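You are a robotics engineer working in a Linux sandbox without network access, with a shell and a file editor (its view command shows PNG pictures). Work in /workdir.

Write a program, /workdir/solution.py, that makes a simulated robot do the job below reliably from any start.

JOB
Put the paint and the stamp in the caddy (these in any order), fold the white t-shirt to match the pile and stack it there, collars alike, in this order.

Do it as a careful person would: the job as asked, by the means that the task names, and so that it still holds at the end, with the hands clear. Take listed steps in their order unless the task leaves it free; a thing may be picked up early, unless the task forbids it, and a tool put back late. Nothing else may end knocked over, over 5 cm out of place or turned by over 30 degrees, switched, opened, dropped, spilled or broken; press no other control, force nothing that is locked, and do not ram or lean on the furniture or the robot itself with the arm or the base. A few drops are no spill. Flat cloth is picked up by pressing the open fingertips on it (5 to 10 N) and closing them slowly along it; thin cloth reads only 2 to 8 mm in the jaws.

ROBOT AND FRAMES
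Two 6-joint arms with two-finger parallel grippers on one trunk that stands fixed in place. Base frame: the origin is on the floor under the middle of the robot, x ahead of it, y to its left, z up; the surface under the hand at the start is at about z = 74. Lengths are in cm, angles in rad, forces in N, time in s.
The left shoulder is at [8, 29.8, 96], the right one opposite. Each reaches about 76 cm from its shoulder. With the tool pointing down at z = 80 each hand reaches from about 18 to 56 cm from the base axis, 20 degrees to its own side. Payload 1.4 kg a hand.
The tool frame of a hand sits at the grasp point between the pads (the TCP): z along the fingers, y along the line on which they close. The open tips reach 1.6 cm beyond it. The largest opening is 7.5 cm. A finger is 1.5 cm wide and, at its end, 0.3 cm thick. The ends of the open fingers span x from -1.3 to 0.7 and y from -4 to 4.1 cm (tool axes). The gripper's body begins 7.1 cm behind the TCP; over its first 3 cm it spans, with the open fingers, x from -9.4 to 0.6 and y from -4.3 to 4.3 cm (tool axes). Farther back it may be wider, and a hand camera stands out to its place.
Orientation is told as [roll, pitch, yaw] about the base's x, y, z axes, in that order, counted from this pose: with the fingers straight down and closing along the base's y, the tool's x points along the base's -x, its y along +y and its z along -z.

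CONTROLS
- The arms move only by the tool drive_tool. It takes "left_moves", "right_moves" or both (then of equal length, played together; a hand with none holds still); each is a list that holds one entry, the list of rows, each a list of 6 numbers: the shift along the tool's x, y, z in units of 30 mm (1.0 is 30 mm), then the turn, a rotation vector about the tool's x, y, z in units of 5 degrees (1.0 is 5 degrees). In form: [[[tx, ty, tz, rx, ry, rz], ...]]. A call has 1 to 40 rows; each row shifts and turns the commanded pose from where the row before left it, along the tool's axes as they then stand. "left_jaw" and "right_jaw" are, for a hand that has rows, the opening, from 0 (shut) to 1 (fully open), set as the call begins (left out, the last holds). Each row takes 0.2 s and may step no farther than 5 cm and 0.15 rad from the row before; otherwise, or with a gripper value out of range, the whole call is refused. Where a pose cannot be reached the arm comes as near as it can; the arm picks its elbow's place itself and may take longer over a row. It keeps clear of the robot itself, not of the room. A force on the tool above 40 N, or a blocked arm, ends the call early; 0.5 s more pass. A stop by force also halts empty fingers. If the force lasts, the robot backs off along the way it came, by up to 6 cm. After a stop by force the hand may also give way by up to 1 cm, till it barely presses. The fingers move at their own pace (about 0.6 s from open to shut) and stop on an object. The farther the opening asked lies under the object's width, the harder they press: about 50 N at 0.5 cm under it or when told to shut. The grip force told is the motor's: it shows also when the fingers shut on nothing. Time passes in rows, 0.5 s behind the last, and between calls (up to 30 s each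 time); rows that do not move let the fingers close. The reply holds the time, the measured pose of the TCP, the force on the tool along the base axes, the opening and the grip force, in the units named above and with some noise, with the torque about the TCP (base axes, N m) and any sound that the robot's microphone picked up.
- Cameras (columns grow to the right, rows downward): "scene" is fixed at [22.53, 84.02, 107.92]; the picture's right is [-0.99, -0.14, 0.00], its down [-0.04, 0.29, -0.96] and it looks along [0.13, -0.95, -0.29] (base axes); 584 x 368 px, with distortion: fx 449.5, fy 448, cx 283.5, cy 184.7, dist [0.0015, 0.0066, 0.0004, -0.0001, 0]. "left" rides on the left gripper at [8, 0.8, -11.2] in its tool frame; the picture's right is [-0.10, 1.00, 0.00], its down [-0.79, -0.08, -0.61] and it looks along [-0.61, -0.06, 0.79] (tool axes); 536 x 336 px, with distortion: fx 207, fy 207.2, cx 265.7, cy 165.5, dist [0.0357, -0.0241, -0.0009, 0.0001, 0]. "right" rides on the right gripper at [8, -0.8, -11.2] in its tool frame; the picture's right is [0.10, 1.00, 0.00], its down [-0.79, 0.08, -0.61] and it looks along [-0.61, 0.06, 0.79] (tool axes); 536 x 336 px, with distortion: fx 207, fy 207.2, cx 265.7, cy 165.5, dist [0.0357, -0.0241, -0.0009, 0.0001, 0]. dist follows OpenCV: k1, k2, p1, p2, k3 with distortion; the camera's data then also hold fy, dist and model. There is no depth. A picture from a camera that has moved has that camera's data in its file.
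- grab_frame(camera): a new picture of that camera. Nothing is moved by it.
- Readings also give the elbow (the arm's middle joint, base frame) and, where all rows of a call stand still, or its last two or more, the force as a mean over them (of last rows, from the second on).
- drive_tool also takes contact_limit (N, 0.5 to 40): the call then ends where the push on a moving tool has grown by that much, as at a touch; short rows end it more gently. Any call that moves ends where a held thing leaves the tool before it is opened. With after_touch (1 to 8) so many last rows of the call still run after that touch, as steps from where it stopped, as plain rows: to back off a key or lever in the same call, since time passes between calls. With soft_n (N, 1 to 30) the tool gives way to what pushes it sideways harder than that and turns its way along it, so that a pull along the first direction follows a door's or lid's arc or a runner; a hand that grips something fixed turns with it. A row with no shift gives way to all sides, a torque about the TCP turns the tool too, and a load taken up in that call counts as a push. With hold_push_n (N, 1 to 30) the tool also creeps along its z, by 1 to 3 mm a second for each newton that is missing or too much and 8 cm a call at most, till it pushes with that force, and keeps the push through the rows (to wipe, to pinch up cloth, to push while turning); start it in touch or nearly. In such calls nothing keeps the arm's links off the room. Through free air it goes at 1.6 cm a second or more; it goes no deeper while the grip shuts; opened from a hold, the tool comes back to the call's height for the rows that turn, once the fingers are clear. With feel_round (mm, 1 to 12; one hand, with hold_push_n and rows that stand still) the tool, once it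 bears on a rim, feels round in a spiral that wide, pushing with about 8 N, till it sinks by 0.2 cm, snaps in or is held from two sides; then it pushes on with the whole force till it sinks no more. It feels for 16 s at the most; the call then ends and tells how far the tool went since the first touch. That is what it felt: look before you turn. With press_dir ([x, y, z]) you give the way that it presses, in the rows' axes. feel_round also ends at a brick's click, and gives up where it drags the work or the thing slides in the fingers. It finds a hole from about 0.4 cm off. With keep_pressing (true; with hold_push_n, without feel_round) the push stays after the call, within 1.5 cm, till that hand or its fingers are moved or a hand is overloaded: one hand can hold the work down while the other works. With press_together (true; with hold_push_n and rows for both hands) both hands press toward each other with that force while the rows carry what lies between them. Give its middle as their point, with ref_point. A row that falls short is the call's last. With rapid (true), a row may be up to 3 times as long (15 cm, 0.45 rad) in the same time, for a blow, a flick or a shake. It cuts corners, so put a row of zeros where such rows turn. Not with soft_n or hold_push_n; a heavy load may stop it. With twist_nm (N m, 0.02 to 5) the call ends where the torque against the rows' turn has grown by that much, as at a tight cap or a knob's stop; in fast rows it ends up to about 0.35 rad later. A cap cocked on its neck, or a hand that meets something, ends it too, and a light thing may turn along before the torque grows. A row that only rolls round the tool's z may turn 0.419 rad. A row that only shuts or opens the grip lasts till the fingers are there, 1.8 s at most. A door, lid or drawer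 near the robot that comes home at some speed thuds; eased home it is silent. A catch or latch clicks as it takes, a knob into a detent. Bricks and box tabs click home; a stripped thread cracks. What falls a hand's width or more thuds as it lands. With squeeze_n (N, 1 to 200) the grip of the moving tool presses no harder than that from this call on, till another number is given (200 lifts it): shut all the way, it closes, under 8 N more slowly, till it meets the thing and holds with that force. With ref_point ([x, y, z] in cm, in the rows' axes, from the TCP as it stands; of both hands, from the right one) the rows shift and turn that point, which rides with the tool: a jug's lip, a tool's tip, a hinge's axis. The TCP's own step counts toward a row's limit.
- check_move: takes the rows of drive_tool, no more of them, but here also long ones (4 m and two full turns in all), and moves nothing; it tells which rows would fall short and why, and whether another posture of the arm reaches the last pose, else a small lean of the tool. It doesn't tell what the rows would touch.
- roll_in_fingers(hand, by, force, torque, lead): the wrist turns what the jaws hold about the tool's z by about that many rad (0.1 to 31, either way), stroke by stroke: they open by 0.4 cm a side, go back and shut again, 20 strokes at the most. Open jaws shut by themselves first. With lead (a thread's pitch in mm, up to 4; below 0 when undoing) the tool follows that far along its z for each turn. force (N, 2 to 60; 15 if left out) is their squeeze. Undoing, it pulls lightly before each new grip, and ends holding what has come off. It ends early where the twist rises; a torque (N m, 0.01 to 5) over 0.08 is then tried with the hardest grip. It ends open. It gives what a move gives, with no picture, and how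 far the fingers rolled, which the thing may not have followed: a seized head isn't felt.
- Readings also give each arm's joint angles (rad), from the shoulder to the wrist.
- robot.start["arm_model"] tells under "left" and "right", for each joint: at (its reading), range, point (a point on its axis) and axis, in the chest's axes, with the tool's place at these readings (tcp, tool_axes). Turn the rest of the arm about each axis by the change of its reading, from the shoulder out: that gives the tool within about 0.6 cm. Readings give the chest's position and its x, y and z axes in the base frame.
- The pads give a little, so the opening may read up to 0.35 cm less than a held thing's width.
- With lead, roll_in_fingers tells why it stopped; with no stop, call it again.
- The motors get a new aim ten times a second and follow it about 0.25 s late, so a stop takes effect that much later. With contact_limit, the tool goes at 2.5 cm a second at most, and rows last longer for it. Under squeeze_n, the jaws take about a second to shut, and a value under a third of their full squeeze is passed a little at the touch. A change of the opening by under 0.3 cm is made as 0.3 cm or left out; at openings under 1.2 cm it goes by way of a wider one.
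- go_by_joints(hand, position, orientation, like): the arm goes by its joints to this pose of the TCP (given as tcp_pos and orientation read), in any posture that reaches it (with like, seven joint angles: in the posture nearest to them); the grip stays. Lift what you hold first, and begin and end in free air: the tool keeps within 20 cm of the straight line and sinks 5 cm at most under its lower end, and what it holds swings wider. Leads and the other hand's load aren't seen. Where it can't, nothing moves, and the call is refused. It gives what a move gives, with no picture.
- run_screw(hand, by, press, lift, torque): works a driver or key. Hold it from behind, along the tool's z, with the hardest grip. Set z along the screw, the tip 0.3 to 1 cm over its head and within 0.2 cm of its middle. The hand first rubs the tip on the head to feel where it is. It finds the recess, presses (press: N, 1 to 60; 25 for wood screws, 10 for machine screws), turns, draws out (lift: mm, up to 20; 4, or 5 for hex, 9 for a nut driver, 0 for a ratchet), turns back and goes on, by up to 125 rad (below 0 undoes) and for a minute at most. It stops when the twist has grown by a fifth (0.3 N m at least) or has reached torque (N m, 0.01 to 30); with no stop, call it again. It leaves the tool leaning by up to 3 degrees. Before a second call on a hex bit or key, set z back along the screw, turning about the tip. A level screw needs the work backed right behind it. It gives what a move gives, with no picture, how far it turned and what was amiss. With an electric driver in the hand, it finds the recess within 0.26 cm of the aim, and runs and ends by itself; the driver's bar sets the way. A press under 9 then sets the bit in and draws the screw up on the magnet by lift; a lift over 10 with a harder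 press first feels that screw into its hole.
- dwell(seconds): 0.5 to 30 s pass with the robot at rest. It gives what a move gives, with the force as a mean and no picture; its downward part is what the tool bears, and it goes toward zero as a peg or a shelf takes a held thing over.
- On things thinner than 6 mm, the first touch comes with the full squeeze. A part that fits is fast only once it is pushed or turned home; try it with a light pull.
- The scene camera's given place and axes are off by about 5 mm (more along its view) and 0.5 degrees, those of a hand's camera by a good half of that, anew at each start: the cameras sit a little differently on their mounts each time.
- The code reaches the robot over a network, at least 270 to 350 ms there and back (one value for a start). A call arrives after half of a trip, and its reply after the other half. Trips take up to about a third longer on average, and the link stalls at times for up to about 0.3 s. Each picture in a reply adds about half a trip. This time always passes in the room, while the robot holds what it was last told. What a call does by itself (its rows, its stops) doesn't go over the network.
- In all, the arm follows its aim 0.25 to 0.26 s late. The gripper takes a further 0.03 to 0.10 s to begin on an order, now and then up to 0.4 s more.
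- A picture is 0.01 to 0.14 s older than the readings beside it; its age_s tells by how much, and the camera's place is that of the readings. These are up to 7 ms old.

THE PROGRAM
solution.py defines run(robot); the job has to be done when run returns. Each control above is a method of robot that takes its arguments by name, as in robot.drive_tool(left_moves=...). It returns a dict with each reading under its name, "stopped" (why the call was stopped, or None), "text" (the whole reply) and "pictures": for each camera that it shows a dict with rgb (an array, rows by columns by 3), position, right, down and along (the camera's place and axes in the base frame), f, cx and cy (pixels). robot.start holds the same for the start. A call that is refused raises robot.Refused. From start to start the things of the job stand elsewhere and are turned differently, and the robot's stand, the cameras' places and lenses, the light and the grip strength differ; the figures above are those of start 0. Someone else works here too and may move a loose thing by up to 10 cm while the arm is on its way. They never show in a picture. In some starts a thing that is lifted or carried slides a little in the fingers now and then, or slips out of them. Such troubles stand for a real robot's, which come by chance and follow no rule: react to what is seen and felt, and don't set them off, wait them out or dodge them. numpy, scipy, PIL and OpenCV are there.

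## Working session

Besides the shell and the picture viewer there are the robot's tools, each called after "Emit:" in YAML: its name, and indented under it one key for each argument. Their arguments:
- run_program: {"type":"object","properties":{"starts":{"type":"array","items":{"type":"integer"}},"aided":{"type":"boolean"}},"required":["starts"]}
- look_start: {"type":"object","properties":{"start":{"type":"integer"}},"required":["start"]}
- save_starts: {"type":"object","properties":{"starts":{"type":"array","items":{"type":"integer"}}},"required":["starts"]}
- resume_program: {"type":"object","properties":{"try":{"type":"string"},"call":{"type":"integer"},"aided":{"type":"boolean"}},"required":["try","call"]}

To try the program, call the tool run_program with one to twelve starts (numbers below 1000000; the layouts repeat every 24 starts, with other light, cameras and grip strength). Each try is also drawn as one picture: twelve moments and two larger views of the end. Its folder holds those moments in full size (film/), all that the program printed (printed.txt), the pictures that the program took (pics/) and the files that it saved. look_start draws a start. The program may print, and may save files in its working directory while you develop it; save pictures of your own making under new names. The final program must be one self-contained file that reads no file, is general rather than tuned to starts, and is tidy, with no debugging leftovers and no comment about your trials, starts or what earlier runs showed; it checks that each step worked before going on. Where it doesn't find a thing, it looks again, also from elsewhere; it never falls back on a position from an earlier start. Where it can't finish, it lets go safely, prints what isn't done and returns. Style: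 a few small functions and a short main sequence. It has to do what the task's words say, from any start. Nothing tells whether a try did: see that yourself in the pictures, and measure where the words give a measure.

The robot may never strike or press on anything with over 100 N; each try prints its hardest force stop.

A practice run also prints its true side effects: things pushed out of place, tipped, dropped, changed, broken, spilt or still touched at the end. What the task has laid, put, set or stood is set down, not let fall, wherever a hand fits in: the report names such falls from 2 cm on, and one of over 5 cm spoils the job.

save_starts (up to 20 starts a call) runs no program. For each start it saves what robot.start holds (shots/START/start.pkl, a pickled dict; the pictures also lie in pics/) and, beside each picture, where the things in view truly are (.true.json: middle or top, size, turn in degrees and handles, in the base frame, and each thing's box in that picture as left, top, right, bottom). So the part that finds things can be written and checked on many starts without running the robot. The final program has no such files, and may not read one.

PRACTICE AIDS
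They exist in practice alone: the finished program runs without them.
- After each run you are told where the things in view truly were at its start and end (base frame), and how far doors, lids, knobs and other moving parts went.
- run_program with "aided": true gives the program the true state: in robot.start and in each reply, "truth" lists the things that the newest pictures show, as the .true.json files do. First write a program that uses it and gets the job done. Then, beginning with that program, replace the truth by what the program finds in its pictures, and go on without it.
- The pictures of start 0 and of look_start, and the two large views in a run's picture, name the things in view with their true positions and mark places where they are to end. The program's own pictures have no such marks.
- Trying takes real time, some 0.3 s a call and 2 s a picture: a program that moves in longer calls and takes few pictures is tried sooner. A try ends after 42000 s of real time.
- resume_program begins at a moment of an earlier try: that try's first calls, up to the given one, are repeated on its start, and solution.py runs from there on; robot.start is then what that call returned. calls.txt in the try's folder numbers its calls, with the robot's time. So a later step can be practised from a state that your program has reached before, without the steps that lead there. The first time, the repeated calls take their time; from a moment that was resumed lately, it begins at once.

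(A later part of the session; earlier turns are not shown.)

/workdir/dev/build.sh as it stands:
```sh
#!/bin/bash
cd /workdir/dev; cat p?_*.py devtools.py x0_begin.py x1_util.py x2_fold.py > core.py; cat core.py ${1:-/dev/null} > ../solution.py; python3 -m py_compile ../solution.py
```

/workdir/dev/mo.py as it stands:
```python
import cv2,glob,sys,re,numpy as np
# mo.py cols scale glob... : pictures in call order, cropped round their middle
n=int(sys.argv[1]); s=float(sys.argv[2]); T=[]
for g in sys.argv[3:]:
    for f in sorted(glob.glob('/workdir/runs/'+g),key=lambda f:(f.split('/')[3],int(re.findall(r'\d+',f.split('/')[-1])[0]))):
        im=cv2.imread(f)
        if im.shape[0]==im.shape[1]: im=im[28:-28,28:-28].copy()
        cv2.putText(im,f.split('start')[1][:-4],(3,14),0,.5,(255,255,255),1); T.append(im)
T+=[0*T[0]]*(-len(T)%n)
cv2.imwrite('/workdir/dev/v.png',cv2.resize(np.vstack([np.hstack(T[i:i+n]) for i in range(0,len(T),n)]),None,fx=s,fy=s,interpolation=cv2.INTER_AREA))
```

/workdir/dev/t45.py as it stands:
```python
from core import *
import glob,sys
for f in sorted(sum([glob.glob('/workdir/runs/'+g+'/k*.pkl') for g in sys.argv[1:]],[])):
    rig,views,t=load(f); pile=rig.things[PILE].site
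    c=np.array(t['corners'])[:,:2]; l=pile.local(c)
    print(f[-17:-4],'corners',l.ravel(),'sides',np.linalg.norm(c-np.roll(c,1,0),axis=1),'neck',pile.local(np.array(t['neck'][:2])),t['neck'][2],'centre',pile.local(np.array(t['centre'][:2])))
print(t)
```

```bash
cd /workdir/runs; for d in 038_start123 038_start125 038_start142 038_start133 038_start129; do echo "== $d"; grep -n -B9 "MISSED" $d/log.txt | cut -c1-230 | head -24; done
```

```text
== 038_start123
181-#217 t=456.9 w=2777 spread/lay/sweep/move/play | l [ 33.18   7.01 117.72] F[3.4, -1.9, 3.0] o0.25 g53.1 | r [ 64.15   0.48 115.82] F[3.8, 3.3, 2.6] o0.25 g17.3
182-gap 33.5 32.46546530366142
183-#218 t=458.2 w=2798 spread/lay/sweep/move/play | l [ 31.91   7.2  117.82] F[3.4, -1.1, 2.8] o0.25 g52.7 | r [ 65.34   0.62 116.71] F[-12.0, -2.5, -4.0] o0.25 g16.6
184-gap 37.0 34.87038648880189
185-#219 t=459.5 w=2819 spread/lay/sweep/move/play | l [ 30.88   7.4  118.1 ] F[6.0, -2.2, 3.8] o0.25 g53.1 | r [ 66.3    1.25 116.81] F[3.3, 2.9, 3.1] o0.25 g16.7
186-gap 40.5 36.764639108681195
187-   stop -0.0929044219647018 1.9762665367598986 [ 24.92 -30.84  78.55] [ 59.97 -37.91  78.37]
188-   stop -0.2 3.376976143226101 [ 23.77 -35.28  76.1 ] [ 59.34 -42.79  76.53]
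189-#220 t=464.8 w=2891 spread/lay/sweep/move/play | l [ 26.55 -28.21  80.31] F[4.2, -4.4, -2.1] o0.25 g52.8 | r [ 59.11 -37.41  77.98] F[-5.9, 0.8, 0.5] o0.25 g16.7 left hand out of reach, approached as far as the arm can: row 18
190:MISSED the left hand fell short
== 038_start125
150-   stop -0.2 4.569656634406885 [ 25.54 -30.53  78.08] [ 59.63 -37.83  78.63]
151-   stop -0.2 4.2043732623409396 [ 24.71 -35.45  76.1 ] [ 58.28 -42.59  76.47]
152-#181 t=396.6 w=2994 spread/lay/sweep/move/play | l [ 27.29 -28.3   80.79] F[0.6, 1.1, 1.7] o0.3 g15.9 | r [ 58.87 -37.24  78.71] F[1.8, 0.5, -1.7] o0.3 g10.4 left hand out of reach, approached as far as the arm can: row 18 (ro
153-#182 t=397.6 w=3011 spread/lay/sweep/move/play | l [ 27.28 -28.3   80.78] F[0.8, 2.9, 1.1] o0.3 g16.3 | r [ 58.66 -38.17  77.49] F[7.0, -1.0, -1.9] o0.3 g9.6 left hand out of reach, approached as far as the arm can: row 1 (row
154-#183 t=398.7 w=3025 spread/lay/sweep/move/play | l [ 27.28 -28.31  80.79] F[1.2, 2.1, 1.0] o0.3 g16.3 | r [ 58.74 -38.61  77.63] F[-3.0, 1.6, 0.0] o0.3 g10.3 left hand out of reach, approached as far as the arm can: row 1 (row
155-#184 t=399.8 w=3043 spread/lay/sweep/move/play | l [ 27.28 -28.31  80.79] F[1.4, 1.0, 1.0] o0.3 g16.3 | r [ 58.84 -39.    77.8 ] F[1.6, 0.4, -0.6] o0.3 g10.2 left hand out of reach, approached as far as the arm can: row 1 (row
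156-#185 t=400.9 w=3062 spread/lay/sweep/move/play | l [ 27.29 -28.31  80.79] F[1.2, 1.6, 0.0] o0.3 g16.4 | r [ 58.85 -39.18  77.69] F[-0.6, 0.2, -0.2] o0.3 g9.3 left hand out of reach, approached as far as the arm can: row 1 (row
157-#186 t=401.9 w=3083 spread/lay/sweep/move/play | l [ 27.29 -28.32  80.79] F[1.6, 1.7, 0.7] o0.3 g16.2 | r [ 58.9  -39.2   77.75] F[0.5, -0.1, 0.2] o0.3 g10.0 left hand out of reach, approached as far as the arm can: row 1 (row
158-#187 t=403.0 w=3107 spread/lay/sweep/move/play | l [ 27.29 -28.32  80.8 ] F[1.8, 2.1, 0.8] o0.3 g16.4 | r [ 58.93 -39.42  77.87] F[6.0, -0.5, -1.5] o0.3 g10.2 left hand out of reach, approached as far as the arm can: row 1 (ro
159:MISSED the left hand fell short
== 038_start142
359-#391 t=846.9 w=8055 spread/lay/sweep/move/play | l [ 28.09   8.11 117.68] F[3.3, -3.2, 4.3] o0.2 g50.1 | r [ 69.41   0.26 116.22] F[-12.2, -2.9, -3.6] o0.2 g50.4
360-gap 44.95901705030309 42.95425481437414
361-#392 t=848.4 w=8083 spread/lay/sweep/move/play | l [ 27.04   8.35 118.14] F[4.4, -3.3, 3.9] o0.2 g50.2 | r [ 70.29   0.92 116.95] F[-10.4, -1.0, -1.3] o0.2 g49.5
362-gap 48.45901705030309 44.72968161275865
363-   stop 0.021726679964399587 2.8056999056211707 [ 22.21 -22.89  85.73] [ 65.03 -31.59  85.49]
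364-   stop -0.2 2.0024481095414517 [ 20.87 -29.83  78.32] [ 63.8  -38.59  78.27]
365-   stop -0.2 -1.8134959136187274 [ 20.15 -34.96  76.5 ] [ 62.96 -43.41  76.29]
366-#393 t=853.6 w=8176 spread/lay/sweep/move/play | l [ 22.55 -27.01  81.87] F[-0.3, 5.1, 1.1] o0.2 g50.1 | r [ 63.34 -35.73  80.29] F[-3.1, 1.9, 1.9] o0.2 g49.4 left hand out of reach, approached as far as the arm can: row 17 (r
367-#394 t=854.6 w=8194 spread/lay/sweep/move/play | l [ 22.55 -27.    81.89] F[1.4, 1.5, 0.0] o0.2 g49.8 | r [ 63.21 -38.39  77.47] F[-6.0, 2.4, 2.3] o0.2 g50.2 left hand out of reach, approached as far as the arm can: row 1 (row
368:MISSED the left hand fell short
== 038_start133
159-   hold ['BY_HEM'] [54.45 -1.54] [50.42 22.15] -0.0
160-   tight 1.1
161-#193 t=405.8 w=3350 ay_by_corners/pinch/press_on/travel/play | l [49.08 28.3  95.22] F[0.0, -0.6, 0.1] o3.5 g0.0 | r [49.23 21.04 79.01] F[-1.9, -2.6, -0.8] o3.5 g0.1 left hand out of reach, approached as far as the arm can: r
162-#194 t=406.8 w=3351 ay_by_corners/pinch/press_on/travel/play | l [45.97 29.39 93.69] F[0.0, -0.6, -0.7] o3.5 g0.0
163-#195 t=408.1 w=3353 ay_by_corners/pinch/press_on/travel/play | l [49.33 25.63 93.35] F[-7.1, 2.7, -2.1] o3.46 g0.1 | r [49.81 21.07 79.11] F[-1.0, -2.0, 2.2] o3.5 g0.1 left hand out of reach, approached as far as the arm can: 
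164-#196 t=409.2 w=3354 ay_by_corners/pinch/press_on/travel/play | l [49.31 25.52 93.38] F[-3.1, 2.6, -1.3] o3.5 g0.2 | r [49.75 21.13 78.75] F[4.4, 5.5, -1.5] o3.5 g0.1 left hand out of reach, approached as far as the arm can: ro
165-#197 t=410.2 w=3356 ay_by_corners/pinch/press_on/travel/play | l [49.4  25.52 93.26] F[0.9, 1.3, 1.7] o3.46 g0.1 left hand out of reach, approached as far as the arm can: row 1 (row 1: the arm would meet the other arm; short b
166-#198 t=411.3 w=3357 ay_by_corners/pinch/press_on/travel/play | l [49.42 25.57 93.25] F[3.1, 1.3, 0.6] o3.46 g0.2 | r [49.31 20.91 78.49] F[-5.0, -9.2, 0.6] o3.5 g0.0 left hand out of reach, approached as far as the arm can: ro
167-#199 t=412.4 w=3359 ay_by_corners/pinch/press_on/travel/play | l [49.32 25.68 93.26] F[3.0, 1.9, 1.4] o3.46 g0.1 left hand out of reach, approached as far as the arm can: row 1 (row 1: the arm would meet the other arm; short b
168:MISSED the left hand fell short
--
193-#225 t=463.8 w=3650 open_out/lay_by_corners/pinch/move/play | l [22.41 24.5  77.94] F[0.2, -0.1, -0.6] o0.45 g50.4 | r [ 26.6  -12.88  77.79] F[0.0, 0.3, 0.2] o0.07 g50.3
194-spread [66.  0.] 0.0 1
195-#226 t=466.0 w=3697 spread/lay/sweep/move/play | l [22.88 23.69 85.39] F[-0.5, 0.5, -1.2] o0.45 g50.6 | r [ 25.9  -13.59  85.9 ] F[-0.2, -0.1, -3.9] o0.07 g50.2 left hand out of reach, approached as far as the arm can: row 4 (
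196-#227 t=467.0 w=3720 spread/lay/sweep/move/play | l [22.93 23.7  85.44] F[1.8, -0.9, 0.5] o0.45 g50.0 | r [ 25.89 -13.64  87.08] F[1.2, -0.5, -3.4] o0.07 g49.9 left hand out of reach, approached as far as the arm can: row 1 (ro
197-#228 t=468.1 w=3741 spread/lay/sweep/move/play | l [22.93 23.71 85.44] F[1.9, -1.3, -0.7] o0.45 g50.2 | r [ 25.87 -13.69  87.64] F[2.0, 1.7, -1.1] o0.07 g50.2 left hand out of reach, approached as far as the arm can: row 1 (ro
198-#229 t=469.5 w=3772 spread/lay/sweep/move/play | l [22.93 23.71 85.44] F[2.1, -0.4, 0.1] o0.45 g49.9 | r [ 25.87 -13.75  87.92] F[-1.4, -2.0, -2.4] o0.07 g50.1 left hand out of reach, approached as far as the arm can: row 1 (r
199-#230 t=470.6 w=3797 spread/lay/sweep/move/play | l [22.93 23.71 85.44] F[2.1, -0.5, 1.0] o0.45 g50.3 | r [ 25.96 -13.79  88.07] F[0.8, 1.2, -0.8] o0.07 g49.8 left hand out of reach, approached as far as the arm can: row 1 (row
200-#231 t=471.6 w=3821 spread/lay/sweep/move/play | l [22.93 23.71 85.44] F[0.8, -1.2, 0.4] o0.45 g50.3 | r [ 25.96 -13.79  88.07] F[0.8, -0.1, -1.5] o0.07 g50.1 left hand out of reach, approached as far as the arm can: row 1 (ro
201-#232 t=472.7 w=3850 spread/lay/sweep/move/play | l [22.93 23.71 85.44] F[2.1, 0.0, -0.4] o0.45 g49.9 | r [ 25.95 -13.78  88.13] F[1.6, 0.9, -0.8] o0.07 g50.5 left hand out of reach, approached as far as the arm can: row 1 (row
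202:MISSED the left hand fell short
== 038_start129
347-#391 t=845.0 w=8144 pen_out/find_shirt/see_shirt/travel/play | l [25.45 43.53 99.93] F[-1.2, -0.8, -0.8] o3.53 g0.0 | r [36.85 -6.82 92.37] F[0.3, 1.0, 0.6] o7.5 g0.2
348-#393 t=847.5 w=8148 pen_out/find_shirt/see_shirt/travel/play | l [ 25.66  43.76 100.04] F[-0.2, -0.9, -0.6] o3.53 g0.0 | r [ 33.88 -15.21  91.91] F[4.4, 2.7, 0.8] o7.5 g0.1
349-#395 t=851.8 w=8153 pen_out/find_shirt/see_shirt/travel/play | l [33.3  21.42 91.99] F[-0.3, 0.4, 0.5] o7.5 g0.1 | r [ 25.82 -43.85 100.07] F[3.4, -1.2, 1.9] o7.5 g0.1
350-LIE 1 area 557.4375 face False flaw 6.53 cuffs False waist None
351-TRUTH o396 [[39.3, 11.4, 75.1], [41.6, 11.1, 74.5], [50.9, -14.0, 74.7], [42.4, -11.7, 77.1]] [34.6, -11.4, 74.8] 0.38 79.1 area 557.4375 {}
352-   hold ['BY_SLEEVES'] [ 49.37 -12.37] [31.21 17.99] 0.04
353-   tight 0.6
354-#397 t=858.6 w=8163 ay_by_corners/pinch/press_on/travel/play | l [30.79 27.6  93.19] F[-5.4, 18.9, -6.2] o3.5 g0.0 | r [38.73 14.16 86.23] F[7.7, -18.4, 9.5] o3.36 g0.0 right hand out of reach, approached as far as the arm can
355-#398 t=860.0 w=8165 ay_by_corners/pinch/press_on/travel/play | l [30.07 28.28 93.07] F[0.7, 3.0, -0.7] o3.5 g0.2 | r [38.6  14.13 84.72] F[0.9, -2.5, -1.2] o3.48 g0.1 stops so far: 1, the hardest at 42 N stopped in row 3 (left
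356:MISSED the left hand fell short
```

```bash
cd /workdir/dev; ./build.sh e_full.py; (timeout 500 python3 dry2.py 3 2>&1 | tail -5); grep -cE "." /tmp/dry_start0/log.txt; grep -E "PACKET|END|Traceback|Not done" /tmp/dry_start0/log.txt | cut -c1-200 | head; cat e_full.py x1_util.py | head -70
```

```text
Not done (fold_and_stack): the shirt could not be opened out
84.69045758247375
641

_run=run
def run(robot):
    try: _run(robot)
    except Exception as e:
        import traceback; log(traceback.format_exc()); print('CRASH',repr(e)[:100])

def draw(rig,sh,name,spots=()):
    g=sh.grid; im=gridlines(show(sh.hues,sh.seen),g); t=rig.robot.shirt()
    if t:
        for k,p in enumerate(t['own_corners']+[t['neck']]): cv2.putText(im,'hHsSn'[k],np.array(topx(g,p))+[-3,3],0,.35,(255,0,0))
        log('TRUTH',name,t['own_corners'],t['neck'],t['lies_open'],t['top_z'],'area',sh.area,{k:v for k,v in t.items() if k not in('name','centre','corners','top_z','own_corners','lies_open','neck','box')})
    for xy,yaw in spots: cv2.line(im,topx(g,xy+1.75*perp(way(yaw))),topx(g,xy-1.75*perp(way(yaw))),(0,0,255),1)
    cv2.imwrite(name+'.png',im); save(name,(rig,sh.views,t)); return t
def named(t): return {k:np.array(p[:2]) for k,p in zip('hHsSn',t['own_corners']+[t['neck']])}
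def resumed(robot,path):
    robot=Spy(robot); rig,views,t=load('/workdir/runs/'+path+'.pkl',robot); robot.rig=rig; robot.last=t
    rig.now=robot.start; rig.aim={h:rig.read(h) for h in HANDS}
    if not hasattr(rig,'mounts'): rig.mounts={'left':np.array([8,.8,-11.2]),'right':np.array([8,-.8,-11.2])}
    return rig,views,t
def queue():
    import json
    q=json.load(open('/workdir/dev/queue.json'))
    if 'dry' not in _os.getcwd(): json.dump(q[1:],open('/workdir/dev/queue.json','w'))
    log('PARAMS',q[0]); return q[0]
def film(rig):
    snap(rig,'scene',f's{rig.robot.n}'); t=rig.robot.shirt(); log('FILM',t and (t['own_corners'],t['neck'],t['top_z']))

def in_time(rig,need=0):
    if _time.time()-rig.robot.t0+need>LIMIT: raise Failed('out of wall time')
LIMIT=10000
```

```bash
cd /workdir/dev; mkdir -p old/v039; cp p?_*.py x?_*.py e_full.py devtools.py old/v039/; wc -l ../solution.py; tail -8 ../solution.py
```

```text
2177 ../solution.py
    if _time.time()-rig.robot.t0+need>LIMIT: raise Failed('out of wall time')
LIMIT=10000

_run=run
def run(robot):
    try: _run(robot)
    except Exception as e:
        import traceback; log(traceback.format_exc()); print('CRASH',repr(e)[:100])
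```

Emit:
run_program:
  starts: [146,147,149,151,152,153,155,156,157,162,165,166]
  aided: true

```text
start 146: the program ran to its end; ended at 2358 s after 1331 calls; force stops 0; side effects: tee pile was pushed out of place; picture: runs/039_start146/film.png
truly, at the start (base frame, cm): paint middle [37.4, 4.6, 78.7], turned -96.0 degrees; caddy top [43.0, 23.5, 74.4], turned -90.0 degrees; stamp middle [45.0, 13.8, 77.1], turned 136.0 degrees; white t-shirt middle [48.2, -16.4, 76.2], its own corners (two of the hem, then the upper outer ends) [[42.9, -18.1, 74.3], [48.7, -15.9, 74.2], [50.7, -23.0, 74.1], [45.4, -4.4, 74.2]], the middle of its top edge [53.3, -13.6, 74.2], 22% lying open; caddy middle [43.0, 23.5, 75.7], turned -90.0 degrees; folded yellow t-shirt middle [48.6, -45.4, 77.1], turned -60.0 degrees; folded yellow t-shirt middle [49.1, -44.9, 75.0], turned -62.0 degrees
truly, at the end (base frame, cm): paint middle [45.4, 23.2, 79.1], turned -67.0 degrees; caddy top [42.1, 24.0, 74.4], turned -90.0 degrees; stamp middle [39.2, 24.1, 77.5], turned 149.0 degrees; white t-shirt middle [52.6, -44.4, 79.7], its own corners (two of the hem, then the upper outer ends) [[59.3, -40.8, 78.4], [60.2, -47.2, 78.7], [53.6, -42.8, 79.4], [54.1, -45.1, 78.3]], the middle of its top edge [61.5, -41.3, 78.3], 27% lying open; caddy middle [42.1, 24.0, 75.7], turned -90.0 degrees; folded yellow t-shirt middle [53.9, -44.1, 77.1], turned -67.0 degrees; folded yellow t-shirt middle [54.6, -43.6, 75.0], turned -68.0 degrees
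Not done (return_pile): the pile is not back in its place

start 147: the program ran to its end; ended at 1137 s after 510 calls; force stops 0; side effects: dot tee is still touched; picture: runs/039_start147/film.png
truly, at the start (base frame, cm): paint middle [25.0, -18.2, 78.7], turned 130.0 degrees; caddy top [61.2, -6.7, 74.4], turned -135.0 degrees; stamp middle [37.1, -11.1, 77.1], turned -105.0 degrees; white t-shirt middle [31.0, -41.6, 76.2], its own corners (two of the hem, then the upper outer ends) [[26.4, -38.5, 74.3], [31.7, -41.6, 74.2], [27.5, -47.6, 74.1], [38.5, -31.8, 74.2]], the middle of its top edge [36.4, -43.6, 74.2], 22% lying open; folded yellow t-shirt middle [5.5, -54.9, 77.1], turned -158.0 degrees; folded yellow t-shirt middle [6.4, -55.2, 75.0], turned -160.0 degrees; caddy middle [61.2, -6.7, 75.7], turned -135.0 degrees
truly, at the end (base frame, cm): paint middle [64.0, -8.4, 79.1], turned 59.0 degrees; caddy top [61.0, -6.5, 74.4], turned -136.0 degrees; stamp middle [58.6, -4.9, 77.5], turned -77.0 degrees; white t-shirt middle [6.7, -55.0, 79.6], its own corners (two of the hem, then the upper outer ends) [[9.6, -60.8, 78.3], [5.7, -64.6, 78.8], [9.2, -58.2, 79.3], [5.8, -60.0, 78.3]], the middle of its top edge [11.2, -64.5, 78.3], 25% lying open; folded yellow t-shirt middle [7.0, -55.4, 77.1], turned -152.0 degrees; folded yellow t-shirt middle [7.8, -56.0, 75.0], turned -154.0 degrees

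start 149: the program ran to its end; ended at 1412 s after 640 calls; force stops 0; side effects: tee pile was pushed out of place; picture: runs/039_start149/film.png
truly, at the start (base frame, cm): paint middle [58.7, -29.8, 78.7], turned -118.0 degrees; caddy top [50.7, -20.2, 74.4], turned -131.0 degrees; stamp middle [48.9, -4.5, 77.1], turned 37.0 degrees; white t-shirt middle [28.9, -30.5, 76.2], its own corners (two of the hem, then the upper outer ends) [[23.5, -29.3, 74.3], [29.6, -30.3, 74.2], [27.8, -37.4, 74.1], [32.4, -18.7, 74.2]], the middle of its top edge [34.7, -30.5, 74.2], 22% lying open; folded yellow t-shirt middle [6.5, -51.1, 77.1], turned -128.0 degrees; folded yellow t-shirt middle [8.0, -51.3, 75.0], turned -131.0 degrees; caddy middle [50.7, -20.2, 75.7], turned -131.0 degrees
truly, at the end (base frame, cm): paint middle [53.1, -23.6, 79.1], turned -138.0 degrees; caddy top [50.8, -20.6, 74.4], turned -131.0 degrees; stamp middle [48.7, -19.2, 77.5], turned 20.0 degrees; white t-shirt middle [5.5, -55.6, 79.4], its own corners (two of the hem, then the upper outer ends) [[16.3, -57.6, 79.0], [8.6, -62.5, 78.4], [5.4, -52.9, 78.5], [8.5, -57.7, 78.8]], the middle of its top edge [14.5, -62.8, 78.5], 28% lying open; folded yellow t-shirt middle [7.5, -56.6, 77.1], turned -127.0 degrees; folded yellow t-shirt middle [8.9, -56.6, 75.0], turned -130.0 degrees; caddy middle [50.8, -20.6, 75.7], turned -131.0 degrees
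Not done (fold_and_stack): out of wall time

start 151: the program ran to its end; ended at 970 s after 451 calls; force stops 0; side effects: dot tee is still touched; picture: runs/039_start151/film.png
truly, at the start (base frame, cm): paint middle [33.0, -22.5, 78.7], turned -42.0 degrees; caddy top [65.9, -27.4, 74.4], turned -27.0 degrees; stamp middle [49.2, -17.6, 77.1], turned -179.0 degrees; white t-shirt middle [34.8, -37.2, 76.2], its own corners (two of the hem, then the upper outer ends) [[29.3, -36.6, 74.3], [35.4, -37.0, 74.2], [34.4, -44.2, 74.1], [37.0, -25.1, 74.2]], the middle of its top edge [40.5, -36.6, 74.2], 22% lying open; folded yellow t-shirt middle [18.8, -47.7, 77.1], turned -149.0 degrees; folded yellow t-shirt middle [19.4, -48.4, 75.0], turned -152.0 degrees
truly, at the end (base frame, cm): paint middle [68.7, -25.5, 79.1], turned -111.0 degrees; caddy top [66.2, -28.2, 74.4], turned -30.0 degrees; stamp middle [65.4, -31.1, 77.5], turned 83.0 degrees; white t-shirt middle [19.7, -47.0, 79.7], its own corners (two of the hem, then the upper outer ends) [[21.9, -51.7, 78.3], [18.1, -57.4, 78.3], [21.4, -51.2, 78.9], [17.9, -48.2, 78.2]], the middle of its top edge [26.9, -56.3, 78.3], 26% lying open; folded yellow t-shirt middle [20.6, -48.2, 77.1], turned -149.0 degrees; folded yellow t-shirt middle [21.2, -48.9, 75.0], turned -151.0 degrees

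start 152: the program ran to its end; ended at 1499 s after 665 calls; force stops 0; side effects: none; picture: runs/039_start152/film.png
truly, at the start (base frame, cm): paint middle [40.7, 6.8, 78.7], turned -5.0 degrees; caddy top [50.6, 13.9, 74.4], turned 15.0 degrees; stamp middle [26.0, 11.7, 77.1], turned 132.0 degrees; white t-shirt middle [30.0, -13.8, 76.2], its own corners (two of the hem, then the upper outer ends) [[24.5, -14.7, 74.3], [30.5, -13.4, 74.2], [31.4, -20.7, 74.1], [28.9, -1.6, 74.2]], the middle of its top edge [35.4, -11.7, 74.2], 22% lying open; caddy middle [50.6, 13.9, 75.7], turned 15.0 degrees; folded yellow t-shirt middle [45.2, -50.1, 77.1], turned -105.0 degrees; folded yellow t-shirt middle [46.1, -50.1, 75.0], turned -107.0 degrees
truly, at the end (base frame, cm): paint middle [50.5, 10.6, 79.1], turned -24.0 degrees; caddy top [50.6, 14.3, 74.4], turned 16.0 degrees; stamp middle [49.6, 16.9, 77.5], turned 158.0 degrees; white t-shirt middle [42.6, -48.7, 79.5], its own corners (two of the hem, then the upper outer ends) [[49.3, -50.4, 78.3], [49.6, -53.2, 78.5], [45.2, -48.0, 79.6], [41.4, -52.8, 78.3]], the middle of its top edge [54.2, -49.2, 78.3], 26% lying open; folded yellow t-shirt middle [44.6, -48.2, 77.1], turned -91.0 degrees; folded yellow t-shirt middle [45.6, -47.9, 75.0], turned -94.0 degrees
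Not done (fold_and_stack): out of wall time

start 153: the program ran to its end; ended at 816 s after 381 calls; force stops 0; side effects: none; picture: runs/039_start153/film.png
truly, at the start (base frame, cm): paint middle [34.3, 15.9, 78.7], turned 113.0 degrees; caddy top [54.1, 13.0, 74.4], turned 154.0 degrees; stamp middle [36.1, 0.7, 77.1], turned -131.0 degrees; white t-shirt middle [42.2, -17.9, 76.2], its own corners (two of the hem, then the upper outer ends) [[36.6, -18.2, 74.3], [42.8, -17.5, 74.2], [42.9, -24.9, 74.1], [42.4, -5.6, 74.2]], the middle of its top edge [47.7, -16.4, 74.2], 22% lying open; caddy middle [54.1, 13.0, 75.7], turned 154.0 degrees
truly, at the end (base frame, cm): paint middle [55.4, 16.0, 79.1], turned -177.0 degrees; caddy top [53.4, 13.3, 74.4], turned 155.0 degrees; stamp middle [51.9, 11.3, 77.5], turned -107.0 degrees; white t-shirt middle [44.0, -47.7, 79.6], its own corners (two of the hem, then the upper outer ends) [[50.3, -49.4, 78.3], [52.7, -49.4, 78.3], [46.7, -47.2, 79.2], [41.6, -52.1, 78.3]], the middle of its top edge [55.9, -46.3, 78.3], 26% lying open; folded yellow t-shirt middle [45.4, -47.1, 77.1], turned -86.0 degrees; folded yellow t-shirt middle [46.4, -46.0, 75.0], turned -86.0 degrees

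start 155: the program ran to its end; ended at 670 s after 305 calls; force stops 0; side effects: none; picture: runs/039_start155/film.png
truly, at the start (base frame, cm): paint middle [28.7, 8.6, 78.7], turned -77.0 degrees; caddy top [38.0, 18.5, 74.4], turned -90.0 degrees; stamp middle [38.3, 2.8, 77.1], turned 128.0 degrees; white t-shirt middle [40.3, -19.6, 76.2], its own corners (two of the hem, then the upper outer ends) [[35.6, -22.5, 74.3], [40.6, -19.0, 74.2], [44.3, -25.3, 74.1], [34.5, -8.7, 74.2]], the middle of its top edge [44.4, -15.6, 74.2], 22% lying open; caddy middle [38.0, 18.5, 75.7], turned -90.0 degrees
truly, at the end (base frame, cm): paint middle [41.0, 17.9, 79.1], turned -52.0 degrees; caddy top [37.7, 19.0, 74.4], turned -89.0 degrees; stamp middle [35.0, 18.6, 77.5], turned 147.0 degrees; white t-shirt middle [44.3, -46.8, 79.8], its own corners (two of the hem, then the upper outer ends) [[48.2, -49.8, 78.3], [52.7, -47.6, 78.3], [44.6, -47.8, 78.9], [46.0, -48.4, 78.3]], the middle of its top edge [56.5, -46.3, 78.3], 27% lying open; folded yellow t-shirt middle [47.2, -46.4, 77.1], turned -79.0 degrees; folded yellow t-shirt middle [48.4, -45.2, 75.0], turned -80.0 degrees; caddy middle [37.7, 19.0, 75.7], turned -89.0 degrees

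start 156: the program ran to its end; ended at 1296 s after 710 calls; force stops 0; side effects: tee pile was pushed out of place; picture: runs/039_start156/film.png
truly, at the start (base frame, cm): paint middle [65.0, 15.7, 78.7], turned -5.0 degrees; caddy top [43.0, 38.5, 74.4], turned -90.0 degrees; stamp middle [36.9, 18.7, 77.1], turned -9.0 degrees; white t-shirt middle [44.1, -4.0, 76.2], its own corners (two of the hem, then the upper outer ends) [[39.3, -6.8, 74.3], [44.4, -3.4, 74.2], [48.0, -9.8, 74.1], [38.5, 7.0, 74.2]], the middle of its top edge [48.3, 0.0, 74.2], 22% lying open; caddy middle [43.0, 38.5, 75.7], turned -90.0 degrees; folded yellow t-shirt middle [38.3, -27.7, 77.1], turned -110.0 degrees; folded yellow t-shirt middle [39.3, -27.4, 75.0], turned -113.0 degrees
truly, at the end (base frame, cm): paint middle [46.4, 37.5, 79.1], turned 20.0 degrees; caddy top [43.0, 38.5, 74.4], turned -90.0 degrees; stamp middle [40.3, 38.2, 77.5], turned 25.0 degrees; white t-shirt middle [39.3, -29.2, 77.7], its own corners (two of the hem, then the upper outer ends) [[49.7, -21.2, 78.3], [45.0, -34.0, 75.2], [41.9, -31.8, 79.7], [48.0, -26.0, 78.3]], the middle of its top edge [48.6, -36.5, 77.7], 25% lying open; caddy middle [43.0, 38.5, 75.7], turned -90.0 degrees; folded yellow t-shirt middle [47.7, -26.0, 77.1], turned -100.0 degrees; folded yellow t-shirt middle [51.9, -25.7, 75.0], turned -119.0 degrees
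Not done (fold_and_stack): the pile was not found
Not done (return_pile): the pile is not back in its place

start 157: the program ran to its end; ended at 1350 s after 613 calls; force stops 0; side effects: none; picture: runs/039_start157/film.png
truly, at the start (base frame, cm): paint middle [22.7, 13.7, 78.7], turned 69.0 degrees; caddy top [47.7, 16.4, 74.4], turned -70.0 degrees; stamp middle [34.7, 4.0, 77.1], turned 150.0 degrees; white t-shirt middle [30.4, -13.1, 76.2], its own corners (two of the hem, then the upper outer ends) [[24.9, -13.5, 74.3], [31.0, -12.7, 74.2], [31.3, -20.1, 74.1], [30.3, -0.8, 74.2]], the middle of its top edge [35.9, -11.5, 74.2], 22% lying open; caddy middle [47.7, 16.4, 75.7], turned -70.0 degrees
truly, at the end (base frame, cm): paint middle [51.6, 17.3, 79.1], turned 126.0 degrees; caddy top [48.0, 17.0, 74.4], turned -69.0 degrees; stamp middle [45.8, 15.5, 77.5], turned 166.0 degrees; white t-shirt middle [27.6, -55.5, 79.8], its own corners (two of the hem, then the upper outer ends) [[34.1, -58.3, 78.3], [34.6, -56.8, 79.2], [30.9, -54.9, 79.6], [28.1, -53.2, 78.3]], the middle of its top edge [39.7, -54.2, 78.3], 24% lying open; folded yellow t-shirt middle [29.5, -54.9, 77.1], turned -87.0 degrees; folded yellow t-shirt middle [30.8, -54.2, 75.0], turned -88.0 degrees; caddy middle [48.0, 17.0, 75.7], turned -69.0 degrees
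Not done (fold_and_stack): out of wall time

start 162: the program ran to its end; ended at 1772 s after 871 calls; force stops 0; side effects: tee pile was pushed out of place; picture: runs/039_start162/film.png
truly, at the start (base frame, cm): paint middle [23.2, 18.1, 78.7], turned 2.0 degrees; caddy top [41.9, 23.6, 74.4], turned -175.0 degrees; stamp middle [27.4, 25.4, 77.1], turned -175.0 degrees; white t-shirt middle [37.0, -1.7, 76.2], its own corners (two of the hem, then the upper outer ends) [[32.0, -4.1, 74.3], [37.4, -1.1, 74.2], [40.3, -7.8, 74.1], [32.4, 9.7, 74.2]], the middle of its top edge [41.5, 1.9, 74.2], 22% lying open; caddy middle [41.9, 23.6, 75.7], turned -175.0 degrees; folded yellow t-shirt middle [46.9, -21.7, 77.1], turned -106.0 degrees; folded yellow t-shirt middle [47.8, -21.6, 75.0], turned -109.0 degrees
truly, at the end (base frame, cm): paint middle [42.7, 20.1, 79.1], turned -34.0 degrees; caddy top [41.4, 23.8, 74.4], turned -175.0 degrees; stamp middle [41.1, 26.5, 77.5], turned -171.0 degrees; white t-shirt middle [53.4, -13.0, 79.7], its own corners (two of the hem, then the upper outer ends) [[60.5, -16.3, 78.3], [57.3, -21.6, 78.8], [56.2, -16.2, 80.2], [56.7, -16.9, 78.3]], the middle of its top edge [64.2, -15.1, 78.3], 25% lying open; caddy middle [41.4, 23.8, 75.7], turned -175.0 degrees
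Not done (fold_and_stack): the pile was not found
Not done (return_pile): the pile is not back in its place

start 165: the program ran to its end; ended at 1391 s after 693 calls; force stops 0; side effects: tee pile was pushed out of place; picture: runs/039_start165/film.png
truly, at the start (base frame, cm): paint middle [31.0, -26.2, 78.7], turned -114.0 degrees; caddy top [59.3, -25.6, 74.4], turned -36.0 degrees; stamp middle [44.4, -7.5, 77.1], turned -173.0 degrees; white t-shirt middle [29.5, -40.7, 76.2], its own corners (two of the hem, then the upper outer ends) [[24.3, -39.0, 74.3], [30.2, -40.6, 74.2], [27.7, -47.5, 74.1], [34.2, -29.4, 74.2]], the middle of its top edge [35.3, -41.3, 74.2], 22% lying open; folded yellow t-shirt middle [9.7, -64.1, 77.1], turned -127.0 degrees; folded yellow t-shirt middle [11.3, -64.2, 75.0], turned -130.0 degrees; caddy middle [59.3, -25.6, 75.7], turned -36.0 degrees
truly, at the end (base frame, cm): paint middle [61.9, -23.9, 79.1], turned -174.0 degrees; caddy top [58.6, -25.7, 74.4], turned -38.0 degrees; stamp middle [57.3, -28.1, 77.5], turned 156.0 degrees; white t-shirt middle [65.9, -42.5, 79.9], its own corners (two of the hem, then the upper outer ends) [[69.6, -48.8, 78.3], [68.4, -50.0, 78.7], [67.5, -44.2, 79.8], [69.1, -45.7, 78.3]], the middle of its top edge [76.5, -46.6, 78.3], 24% lying open; caddy middle [58.6, -25.7, 75.7], turned -38.0 degrees
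Not done (return_pile): the pile is not back in its place

start 166: the program ran to its end; ended at 1253 s after 646 calls; force stops 0; side effects: tee pile was pushed out of place; picture: runs/039_start166/film.png
truly, at the start (base frame, cm): paint middle [53.1, -24.8, 78.7], turned 130.0 degrees; caddy top [42.4, -6.9, 74.4], turned 48.0 degrees; stamp middle [46.7, -27.4, 77.1], turned 51.0 degrees; white t-shirt middle [32.2, -40.0, 76.2], its own corners (two of the hem, then the upper outer ends) [[27.2, -37.6, 74.3], [32.9, -40.0, 74.2], [29.5, -46.5, 74.1], [38.3, -29.3, 74.2]], the middle of its top edge [37.8, -41.3, 74.2], 22% lying open; caddy middle [42.4, -6.9, 75.7], turned 48.0 degrees; folded yellow t-shirt middle [15.2, -57.6, 77.1], turned -129.0 degrees; folded yellow t-shirt middle [16.6, -57.8, 75.0], turned -131.0 degrees
truly, at the end (base frame, cm): paint middle [44.8, -9.7, 79.1], turned 153.0 degrees; caddy top [42.7, -6.5, 74.4], turned 48.0 degrees; stamp middle [40.6, -4.8, 77.5], turned 56.0 degrees; white t-shirt middle [63.0, -54.5, 79.7], its own corners (two of the hem, then the upper outer ends) [[70.8, -55.8, 79.2], [65.6, -61.3, 79.6], [65.6, -55.8, 78.8], [69.3, -54.3, 78.2]], the middle of its top edge [73.3, -58.9, 78.3], 28% lying open
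Not done (return_pile): the pile is not back in its place
```

```bash
cd /workdir/runs; for d in 039_*; do echo "== $d"; grep -E "^(PACKET|MISSED|   END|HALVED)" $d/log.txt | cut -c1-250; done
```

```text
== 039_start146
HALVED [29.43 17.53] 3.330457196980254 depths [22.55 22.82 20.04 20.57] sleeves [20.97 19.91] middle -0.1 print [-9.39  0.  ] flaws [ 0.53  0.08  0.09  0.08 -0.2 ] area 784.125
   END [ 0.42  6.69  6.1   0.78 -0.12  0.66] [-0.   -6.83  5.88 -0.44  0.14 -0.46] lags [ 0.2  -0.38] [-0.01  0.01] gap 2.540417474260746
PACKET [-9.73  9.29 -7.98  9.29] size [19.02 17.27] out [2.54 0.84] print [-0.23 -0.58] area 332.75 pile [ 41.47 -18.28] 0.48093127319419415
MISSED the left hand fell short
HALVED [29.39 17.53] 3.313481263762639 depths [22.36 21.92 20.19 19.81] sleeves [21.32 19.25] middle -0.0 print [-9.08 -0.  ] flaws [ 0.29 -0.01  0.27  0.03  0.12] area 766.75
   END [ 0.52  6.48  6.03  0.79 -0.04  0.66] [ 0.14 -6.54  5.84 -0.4   0.3  -0.46] lags [ 0.29 -0.5 ] [ 0.12 -0.21] gap 1.8205888845322553
PACKET [-10.11   9.9   -9.03   9.91] size [20.01 18.94] out [1.51 0.42] print [-1.24 -0.2 ] area 365.25 pile [ 43.74 -18.11] 0.5334994489378123
== 039_start147
HALVED [37.33  2.16] 2.4609463379712806 depths [23.18 22.44 20.48 20.69] sleeves [20.16 20.68] middle 0.1 print [-9.04 -0.  ] flaws [ 0.26  0.52 -0.06  0.08 -0.33] area 803.5
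   END [ 0.01 -7.89  6.33  0.36  0.8   0.54] [-0.13  7.18  5.78 -0.02 -0.04  0.  ] lags [0.38 0.34] [0.63 0.56] gap 4.458535497558903
PACKET [-10.59  10.26  -8.33   9.05] size [20.84 17.38] out [1.1  0.84] print [-1.42 -0.38] area 356.0 pile [ 40.86 -41.25] 5.440199927821735
== 039_start149
HALVED [37.45  3.07] 2.4253229663807407 depths [22.66 23.04 20.34 20.94] sleeves [20.87 20.8 ] middle 0.5 print [-9.66 -0.  ] flaws [ 0.74  0.05  0.18  0.29 -0.65] area 789.375
MISSED the left hand fell short
HALVED [47.81 -9.01] 3.3254486884676675 depths [21.88 21.42 20.09 19.68] sleeves [20.9  19.69] middle -1.0 print [-8.67  0.  ] flaws [ 0.03 -0.05  0.32  0.57 -0.09] area 746.0625
   END [-0.13 -7.52  5.89 -0.79 -0.02 -0.71] [-0.06  6.71  5.93  0.44 -0.04  0.56] lags [ 0.45 -0.68] [ 0.06 -0.09] gap 3.8304652305675395
PACKET [-11.44   8.53 -10.33   8.53] size [19.97 18.85] out [2.02 0.27] print [-1.47  0.67] area 378.125 pile [ 36.63 -18.37] 6.872001699807613
== 039_start151
HALVED [ 44.94 -11.25] 3.1739240376929807 depths [21.6  22.04 19.68 20.47] sleeves [18.22 19.  ] middle -1.0 print [-8.82  0.  ] flaws [ 0.09 -0.05  0.3   0.56  0.64] area 717.3125
   END [ 0.13 -7.31  6.89  0.74  0.48  0.71] [-0.14  7.78  5.41 -0.74  0.22 -0.71] lags [0.4  0.37] [1.11 1.01] gap 7.852861415245126
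PACKET [-11.35  10.21  -8.8    9.65] size [21.56 18.45] out [1.02 1.07] print [-2.54 -0.22] area 382.0625 pile [ 39.37 -40.67] 5.449962747609476
== 039_start152
HALVED [31.81 16.54] 3.357719014520624 depths [21.35 22.48 19.68 20.13] sleeves [20.73 20.16] middle 0.4 print [-8.61 -0.  ] flaws [ 0.07  0.35  0.33  0.23 -0.33] area 771.0625
   END [ 0.24  7.45  5.96  0.92 -0.14  0.63] [ 0.01 -6.98  6.32 -0.07  0.21  0.  ] lags [-0.14 -0.54] [0.2  0.76] gap 4.068814229210595
PACKET [-11.7   10.16  -9.38   8.18] size [21.86 17.56] out [1.66 1.04] print [-2.25 -1.08] area 378.4375 pile [ 39.48 -17.62] 6.021807883418701
HALVED [31.89 15.8 ] 3.337595986368241 depths [22.04 21.92 20.53 20.59] sleeves [21.36 21.  ] middle 0.2 print [-8.42  0.  ] flaws [ 0.21  0.2  -0.12  0.09 -0.75] area 795.0
   END [0.31 7.62 5.58 0.86 0.08 0.66] [ 0.21 -7.29  6.11 -0.16  0.38 -0.34] lags [0.01 0.04] [0.29 1.17] gap 3.287123127464983
PACKET [-11.69   9.97  -8.73   8.91] size [21.66 17.65] out [0.95 1.6 ] print [-2.02 -0.76] area 377.625 pile [ 39.48 -17.5 ] 6.042139674046885
== 039_start153
HALVED [31.44 16.85] 3.2994110179833886 depths [22.11 22.22 20.01 20.04] sleeves [21.19 20.11] middle 0.7 print [-8.67  0.  ] flaws [ 0.02  0.15 -0.08  0.43 -0.31] area 778.375
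   END [0.44 7.91 6.18 0.74 0.23 0.63] [ 0.03 -6.56  5.92 -0.66  0.02 -0.66] lags [-0.07 -0.32] [0.08 0.38] gap 2.3493955273404854
PACKET [-11.33  10.7   -8.52   8.43] size [22.03 16.95] out [0.98 0.71] print [-2.34  0.39] area 370.0 pile [ 39.27 -17.68] 6.079768514981114
== 039_start155
HALVED [31.75 15.98] 3.270119883655072 depths [21.41 20.66 19.71 19.25] sleeves [20.97 18.75] middle 0.6 print [-8.32 -0.  ] flaws [ 0.29 -0.13  0.57  0.34  0.37] area 724.875
   END [0.38 7.75 5.38 0.77 0.09 0.66] [ 0.09 -7.01  6.13 -0.47  0.17 -0.46] lags [-0.06 -0.55] [0.04 0.37] gap 3.228805959647241
PACKET [-12.61   9.48  -8.5    9.15] size [22.1  17.65] out [0.76 1.23] print [-0.51 -0.16] area 369.0 pile [ 39.14 -17.66] 6.179592498571407
== 039_start156
HALVED [29.27 10.14] 2.9672923963696656 depths [22.82 23.23 19.7  20.55] sleeves [21.34 19.83] middle -0.1 print [-9.28 -0.  ] flaws [ 0.44  0.41 -0.14  0.04 -0.16] area 778.875
   END [-0.09 -6.66  6.33  0.57  0.41  0.56] [-0.18  7.31  5.46 -0.26  0.26 -0.24] lags [0.23 0.62] [0.37 1.02] gap 3.185568443036704
PACKET no print 628.9375
== 039_start157
HALVED [31.74 15.47] 3.3430656486074897 depths [21.68 22.91 19.6  20.13] sleeves [21.68 20.1 ] middle -0.2 print [-8.84  0.  ] flaws [ 0.11  0.48  0.27  0.1  -0.3 ] area 766.9375
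   END [0.46 6.98 5.6  0.81 0.03 0.71] [ 0.05 -6.47  6.24 -0.46  0.18 -0.46] lags [-0.04 -0.44] [0.01 0.13] gap 1.819545156060979
PACKET [-11.66  10.48  -8.72   7.34] size [22.14 16.05] out [0.79 0.27] print [-1.18 -0.55] area 336.875 pile [ 39.74 -18.33] 6.187172570034287
== 039_start162
MISSED the left hand fell short
HALVED [30.92 26.05] 2.7975786653950245 depths [21.76 21.69 19.1  19.67] sleeves [21.16 20.04] middle -0.7 print [-8.83  0.  ] flaws [ 0.1  -0.24  0.26  0.41 -0.27] area 751.5625
   END [-0.1  -7.46  5.95 -0.21  0.52 -0.34] [-0.1   7.24  5.5  -0.37 -0.04 -0.35] lags [0.12 0.33] [0.17 0.49] gap 3.662724105531292
PACKET no print 638.5625
== 039_start165
HALVED [35.25 -3.92] 2.397506957019695 depths [22.07 23.69 19.38 20.56] sleeves [21.4  19.77] middle -0.7 print [-9.46  0.  ] flaws [ 0.58  0.58  0.4   0.39 -0.13] area 778.25
   END [-0.17 -7.66  5.97  0.02  0.88 -0.23] [-0.17  6.36  5.64 -0.25 -0.05 -0.24] lags [0.46 0.56] [0.41 0.5 ] gap 6.485889964306353
PACKET [-10.8    9.52  -9.17   8.08] size [20.32 17.24] out [1.37 0.34] print [-1.5   1.46] area 336.1875 pile [ 54.66 -32.93] 5.59717318601302
== 039_start166
HALVED [35.7   0.35] 2.4368028218360567 depths [21.89 23.55 19.35 21.64] sleeves [19.99 19.37] middle 0.3 print [-9.72  0.  ] flaws [0.78 0.33 0.66 0.2  0.06] area 771.875
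   END [-0.07 -7.09  6.45 -0.11  0.88 -0.24] [-0.28  5.87  5.54 -0.03  0.22  0.  ] lags [0.71 0.85] [0.57 0.69] gap 5.772761361082685
PACKET [-10.44  10.89  -8.83   9.92] size [21.32 18.75] out [0.84 0.75] print [-0.92  0.76] area 379.875 pile [ 53.58 -30.81] 5.589492814921528
```

```bash
cd /workdir/dev; python3 mo.py 6 0.8 '039_*/k*.png'; ls ../runs/039_*/k*.png; python3 t45.py '039_*' | cut -c1-220
```

```text
../runs/039_start146/k232.png
../runs/039_start146/k622.png
../runs/039_start147/k414.png
../runs/039_start149/k519.png
../runs/039_start151/k365.png
../runs/039_start152/k370.png
../runs/039_start152/k589.png
../runs/039_start153/k303.png
../runs/039_start155/k235.png
../runs/039_start156/k247.png
../runs/039_start157/k520.png
../runs/039_start162/k409.png
../runs/039_start165/k323.png
../runs/039_start166/k287.png
start146/k232 corners [-8.28  9.15 -9.74 -8.14  9.42 -6.86 11.98  6.69] sides [20.41 17.35 19.21 13.79] neck [7.81 0.86] 78.4 centre [-0.25  0.33]
start146/k622 corners [ -9.4    8.35 -10.56  -9.54   6.92 -10.23  11.33   8.07] sides [20.74 17.93 17.49 18.82] neck [ 8.65 -0.8 ] 78.3 centre [-0.62  0.03]
start147/k414 corners [ -9.42  -7.49   8.39  -8.1   11.08   7.85 -10.86   8.93] sides [16.48 17.82 16.18 21.97] neck [9.24 0.52] 78.3 centre [-0.75  0.59]
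start149/k519 corners [ -9.24   8.18 -12.67  -9.73   8.19 -10.19   8.84   7.89] sides [18.09 18.24 20.86 18.09] neck [ 9.36 -1.23] 78.4 centre [-1.62 -0.75]
start151/k365 corners [ -9.66  -8.61   6.11  -9.83  10.97   6.97 -11.63   8.72] sides [17.43 15.82 17.49 22.66] neck [9.87 1.89] 78.3 centre [-1.82  0.48]
start152/k370 corners [ -9.65  -9.5    7.58 -10.06  10.77   5.49 -12.89   7.65] sides [17.45 17.24 15.88 23.76] neck [10.09 -0.08] 78.3 centre [-2.08 -0.64]
start152/k589 corners [-10.9   -7.52   7.32 -10.45  11.29   4.83 -12.13   8.35] sides [15.91 18.46 15.79 23.68] neck [ 9.79 -0.37] 78.3 centre [-1.71 -0.11]
start153/k303 corners [ -8.5   -9.12   9.73  -8.42  12.06   6.04 -11.8    8.37] sides [17.8  18.25 14.65 23.98] neck [10.82  0.68] 78.3 centre [-1.08 -0.04]
start155/k235 corners [ -9.6   -9.59  10.1   -6.63  10.8    4.1  -10.17  10.46] sides [20.06 19.92 10.75 21.92] neck [ 9.44 -1.17] 78.3 centre [-2.77  0.17]
start156/k247 corners [ -9.27  -7.68   8.28  -9.68  10.43  11.23 -10.63  10.88] sides [18.61 17.66 21.02 21.06] neck [10.84  1.37] 78.3 centre [-0.3   1.56]
start157/k520 corners [ -9.63  -8.84   7.91  -8.45  11.75   5.88 -11.75   6.93] sides [15.91 17.55 14.84 23.53] neck [10.67  0.45] 78.3 centre [-1.42 -0.21]
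start162/k409 corners [ -9.82  -8.46   7.56 -10.04  11.71   6.65 -11.32   7.43] sides [15.96 17.45 17.2  23.05] neck [9.97 1.6 ] 78.3 centre [-1.05  0.1 ]
start165/k323 corners [-10.62   6.08 -11.44  -8.55   7.1   -8.62  11.58   7.07] sides [22.22 14.65 18.54 16.31] neck [9.26 2.32] 78.3 centre [-1.43 -0.09]
start166/k287 corners [-10.58   7.6  -10.23  -9.41   6.73  -9.61  11.16  10.85] sides [21.99 17.01 16.95 20.94] neck [10.63  1.17] 78.3 centre [-0.5   0.64]
{'name': 'white t-shirt', 'centre': [53.6, -30.0, 79.7], 'corners': [[50.3, -18.2, 80.3], [39.7, -31.5, 79.2], [52.6, -42.5, 78.3], [69.1, -29.6, 78.5]], 'top_z': 82.0, 'own_corners': [[60.8, -33.1, 79.2], [54.4, -37.2, 
```

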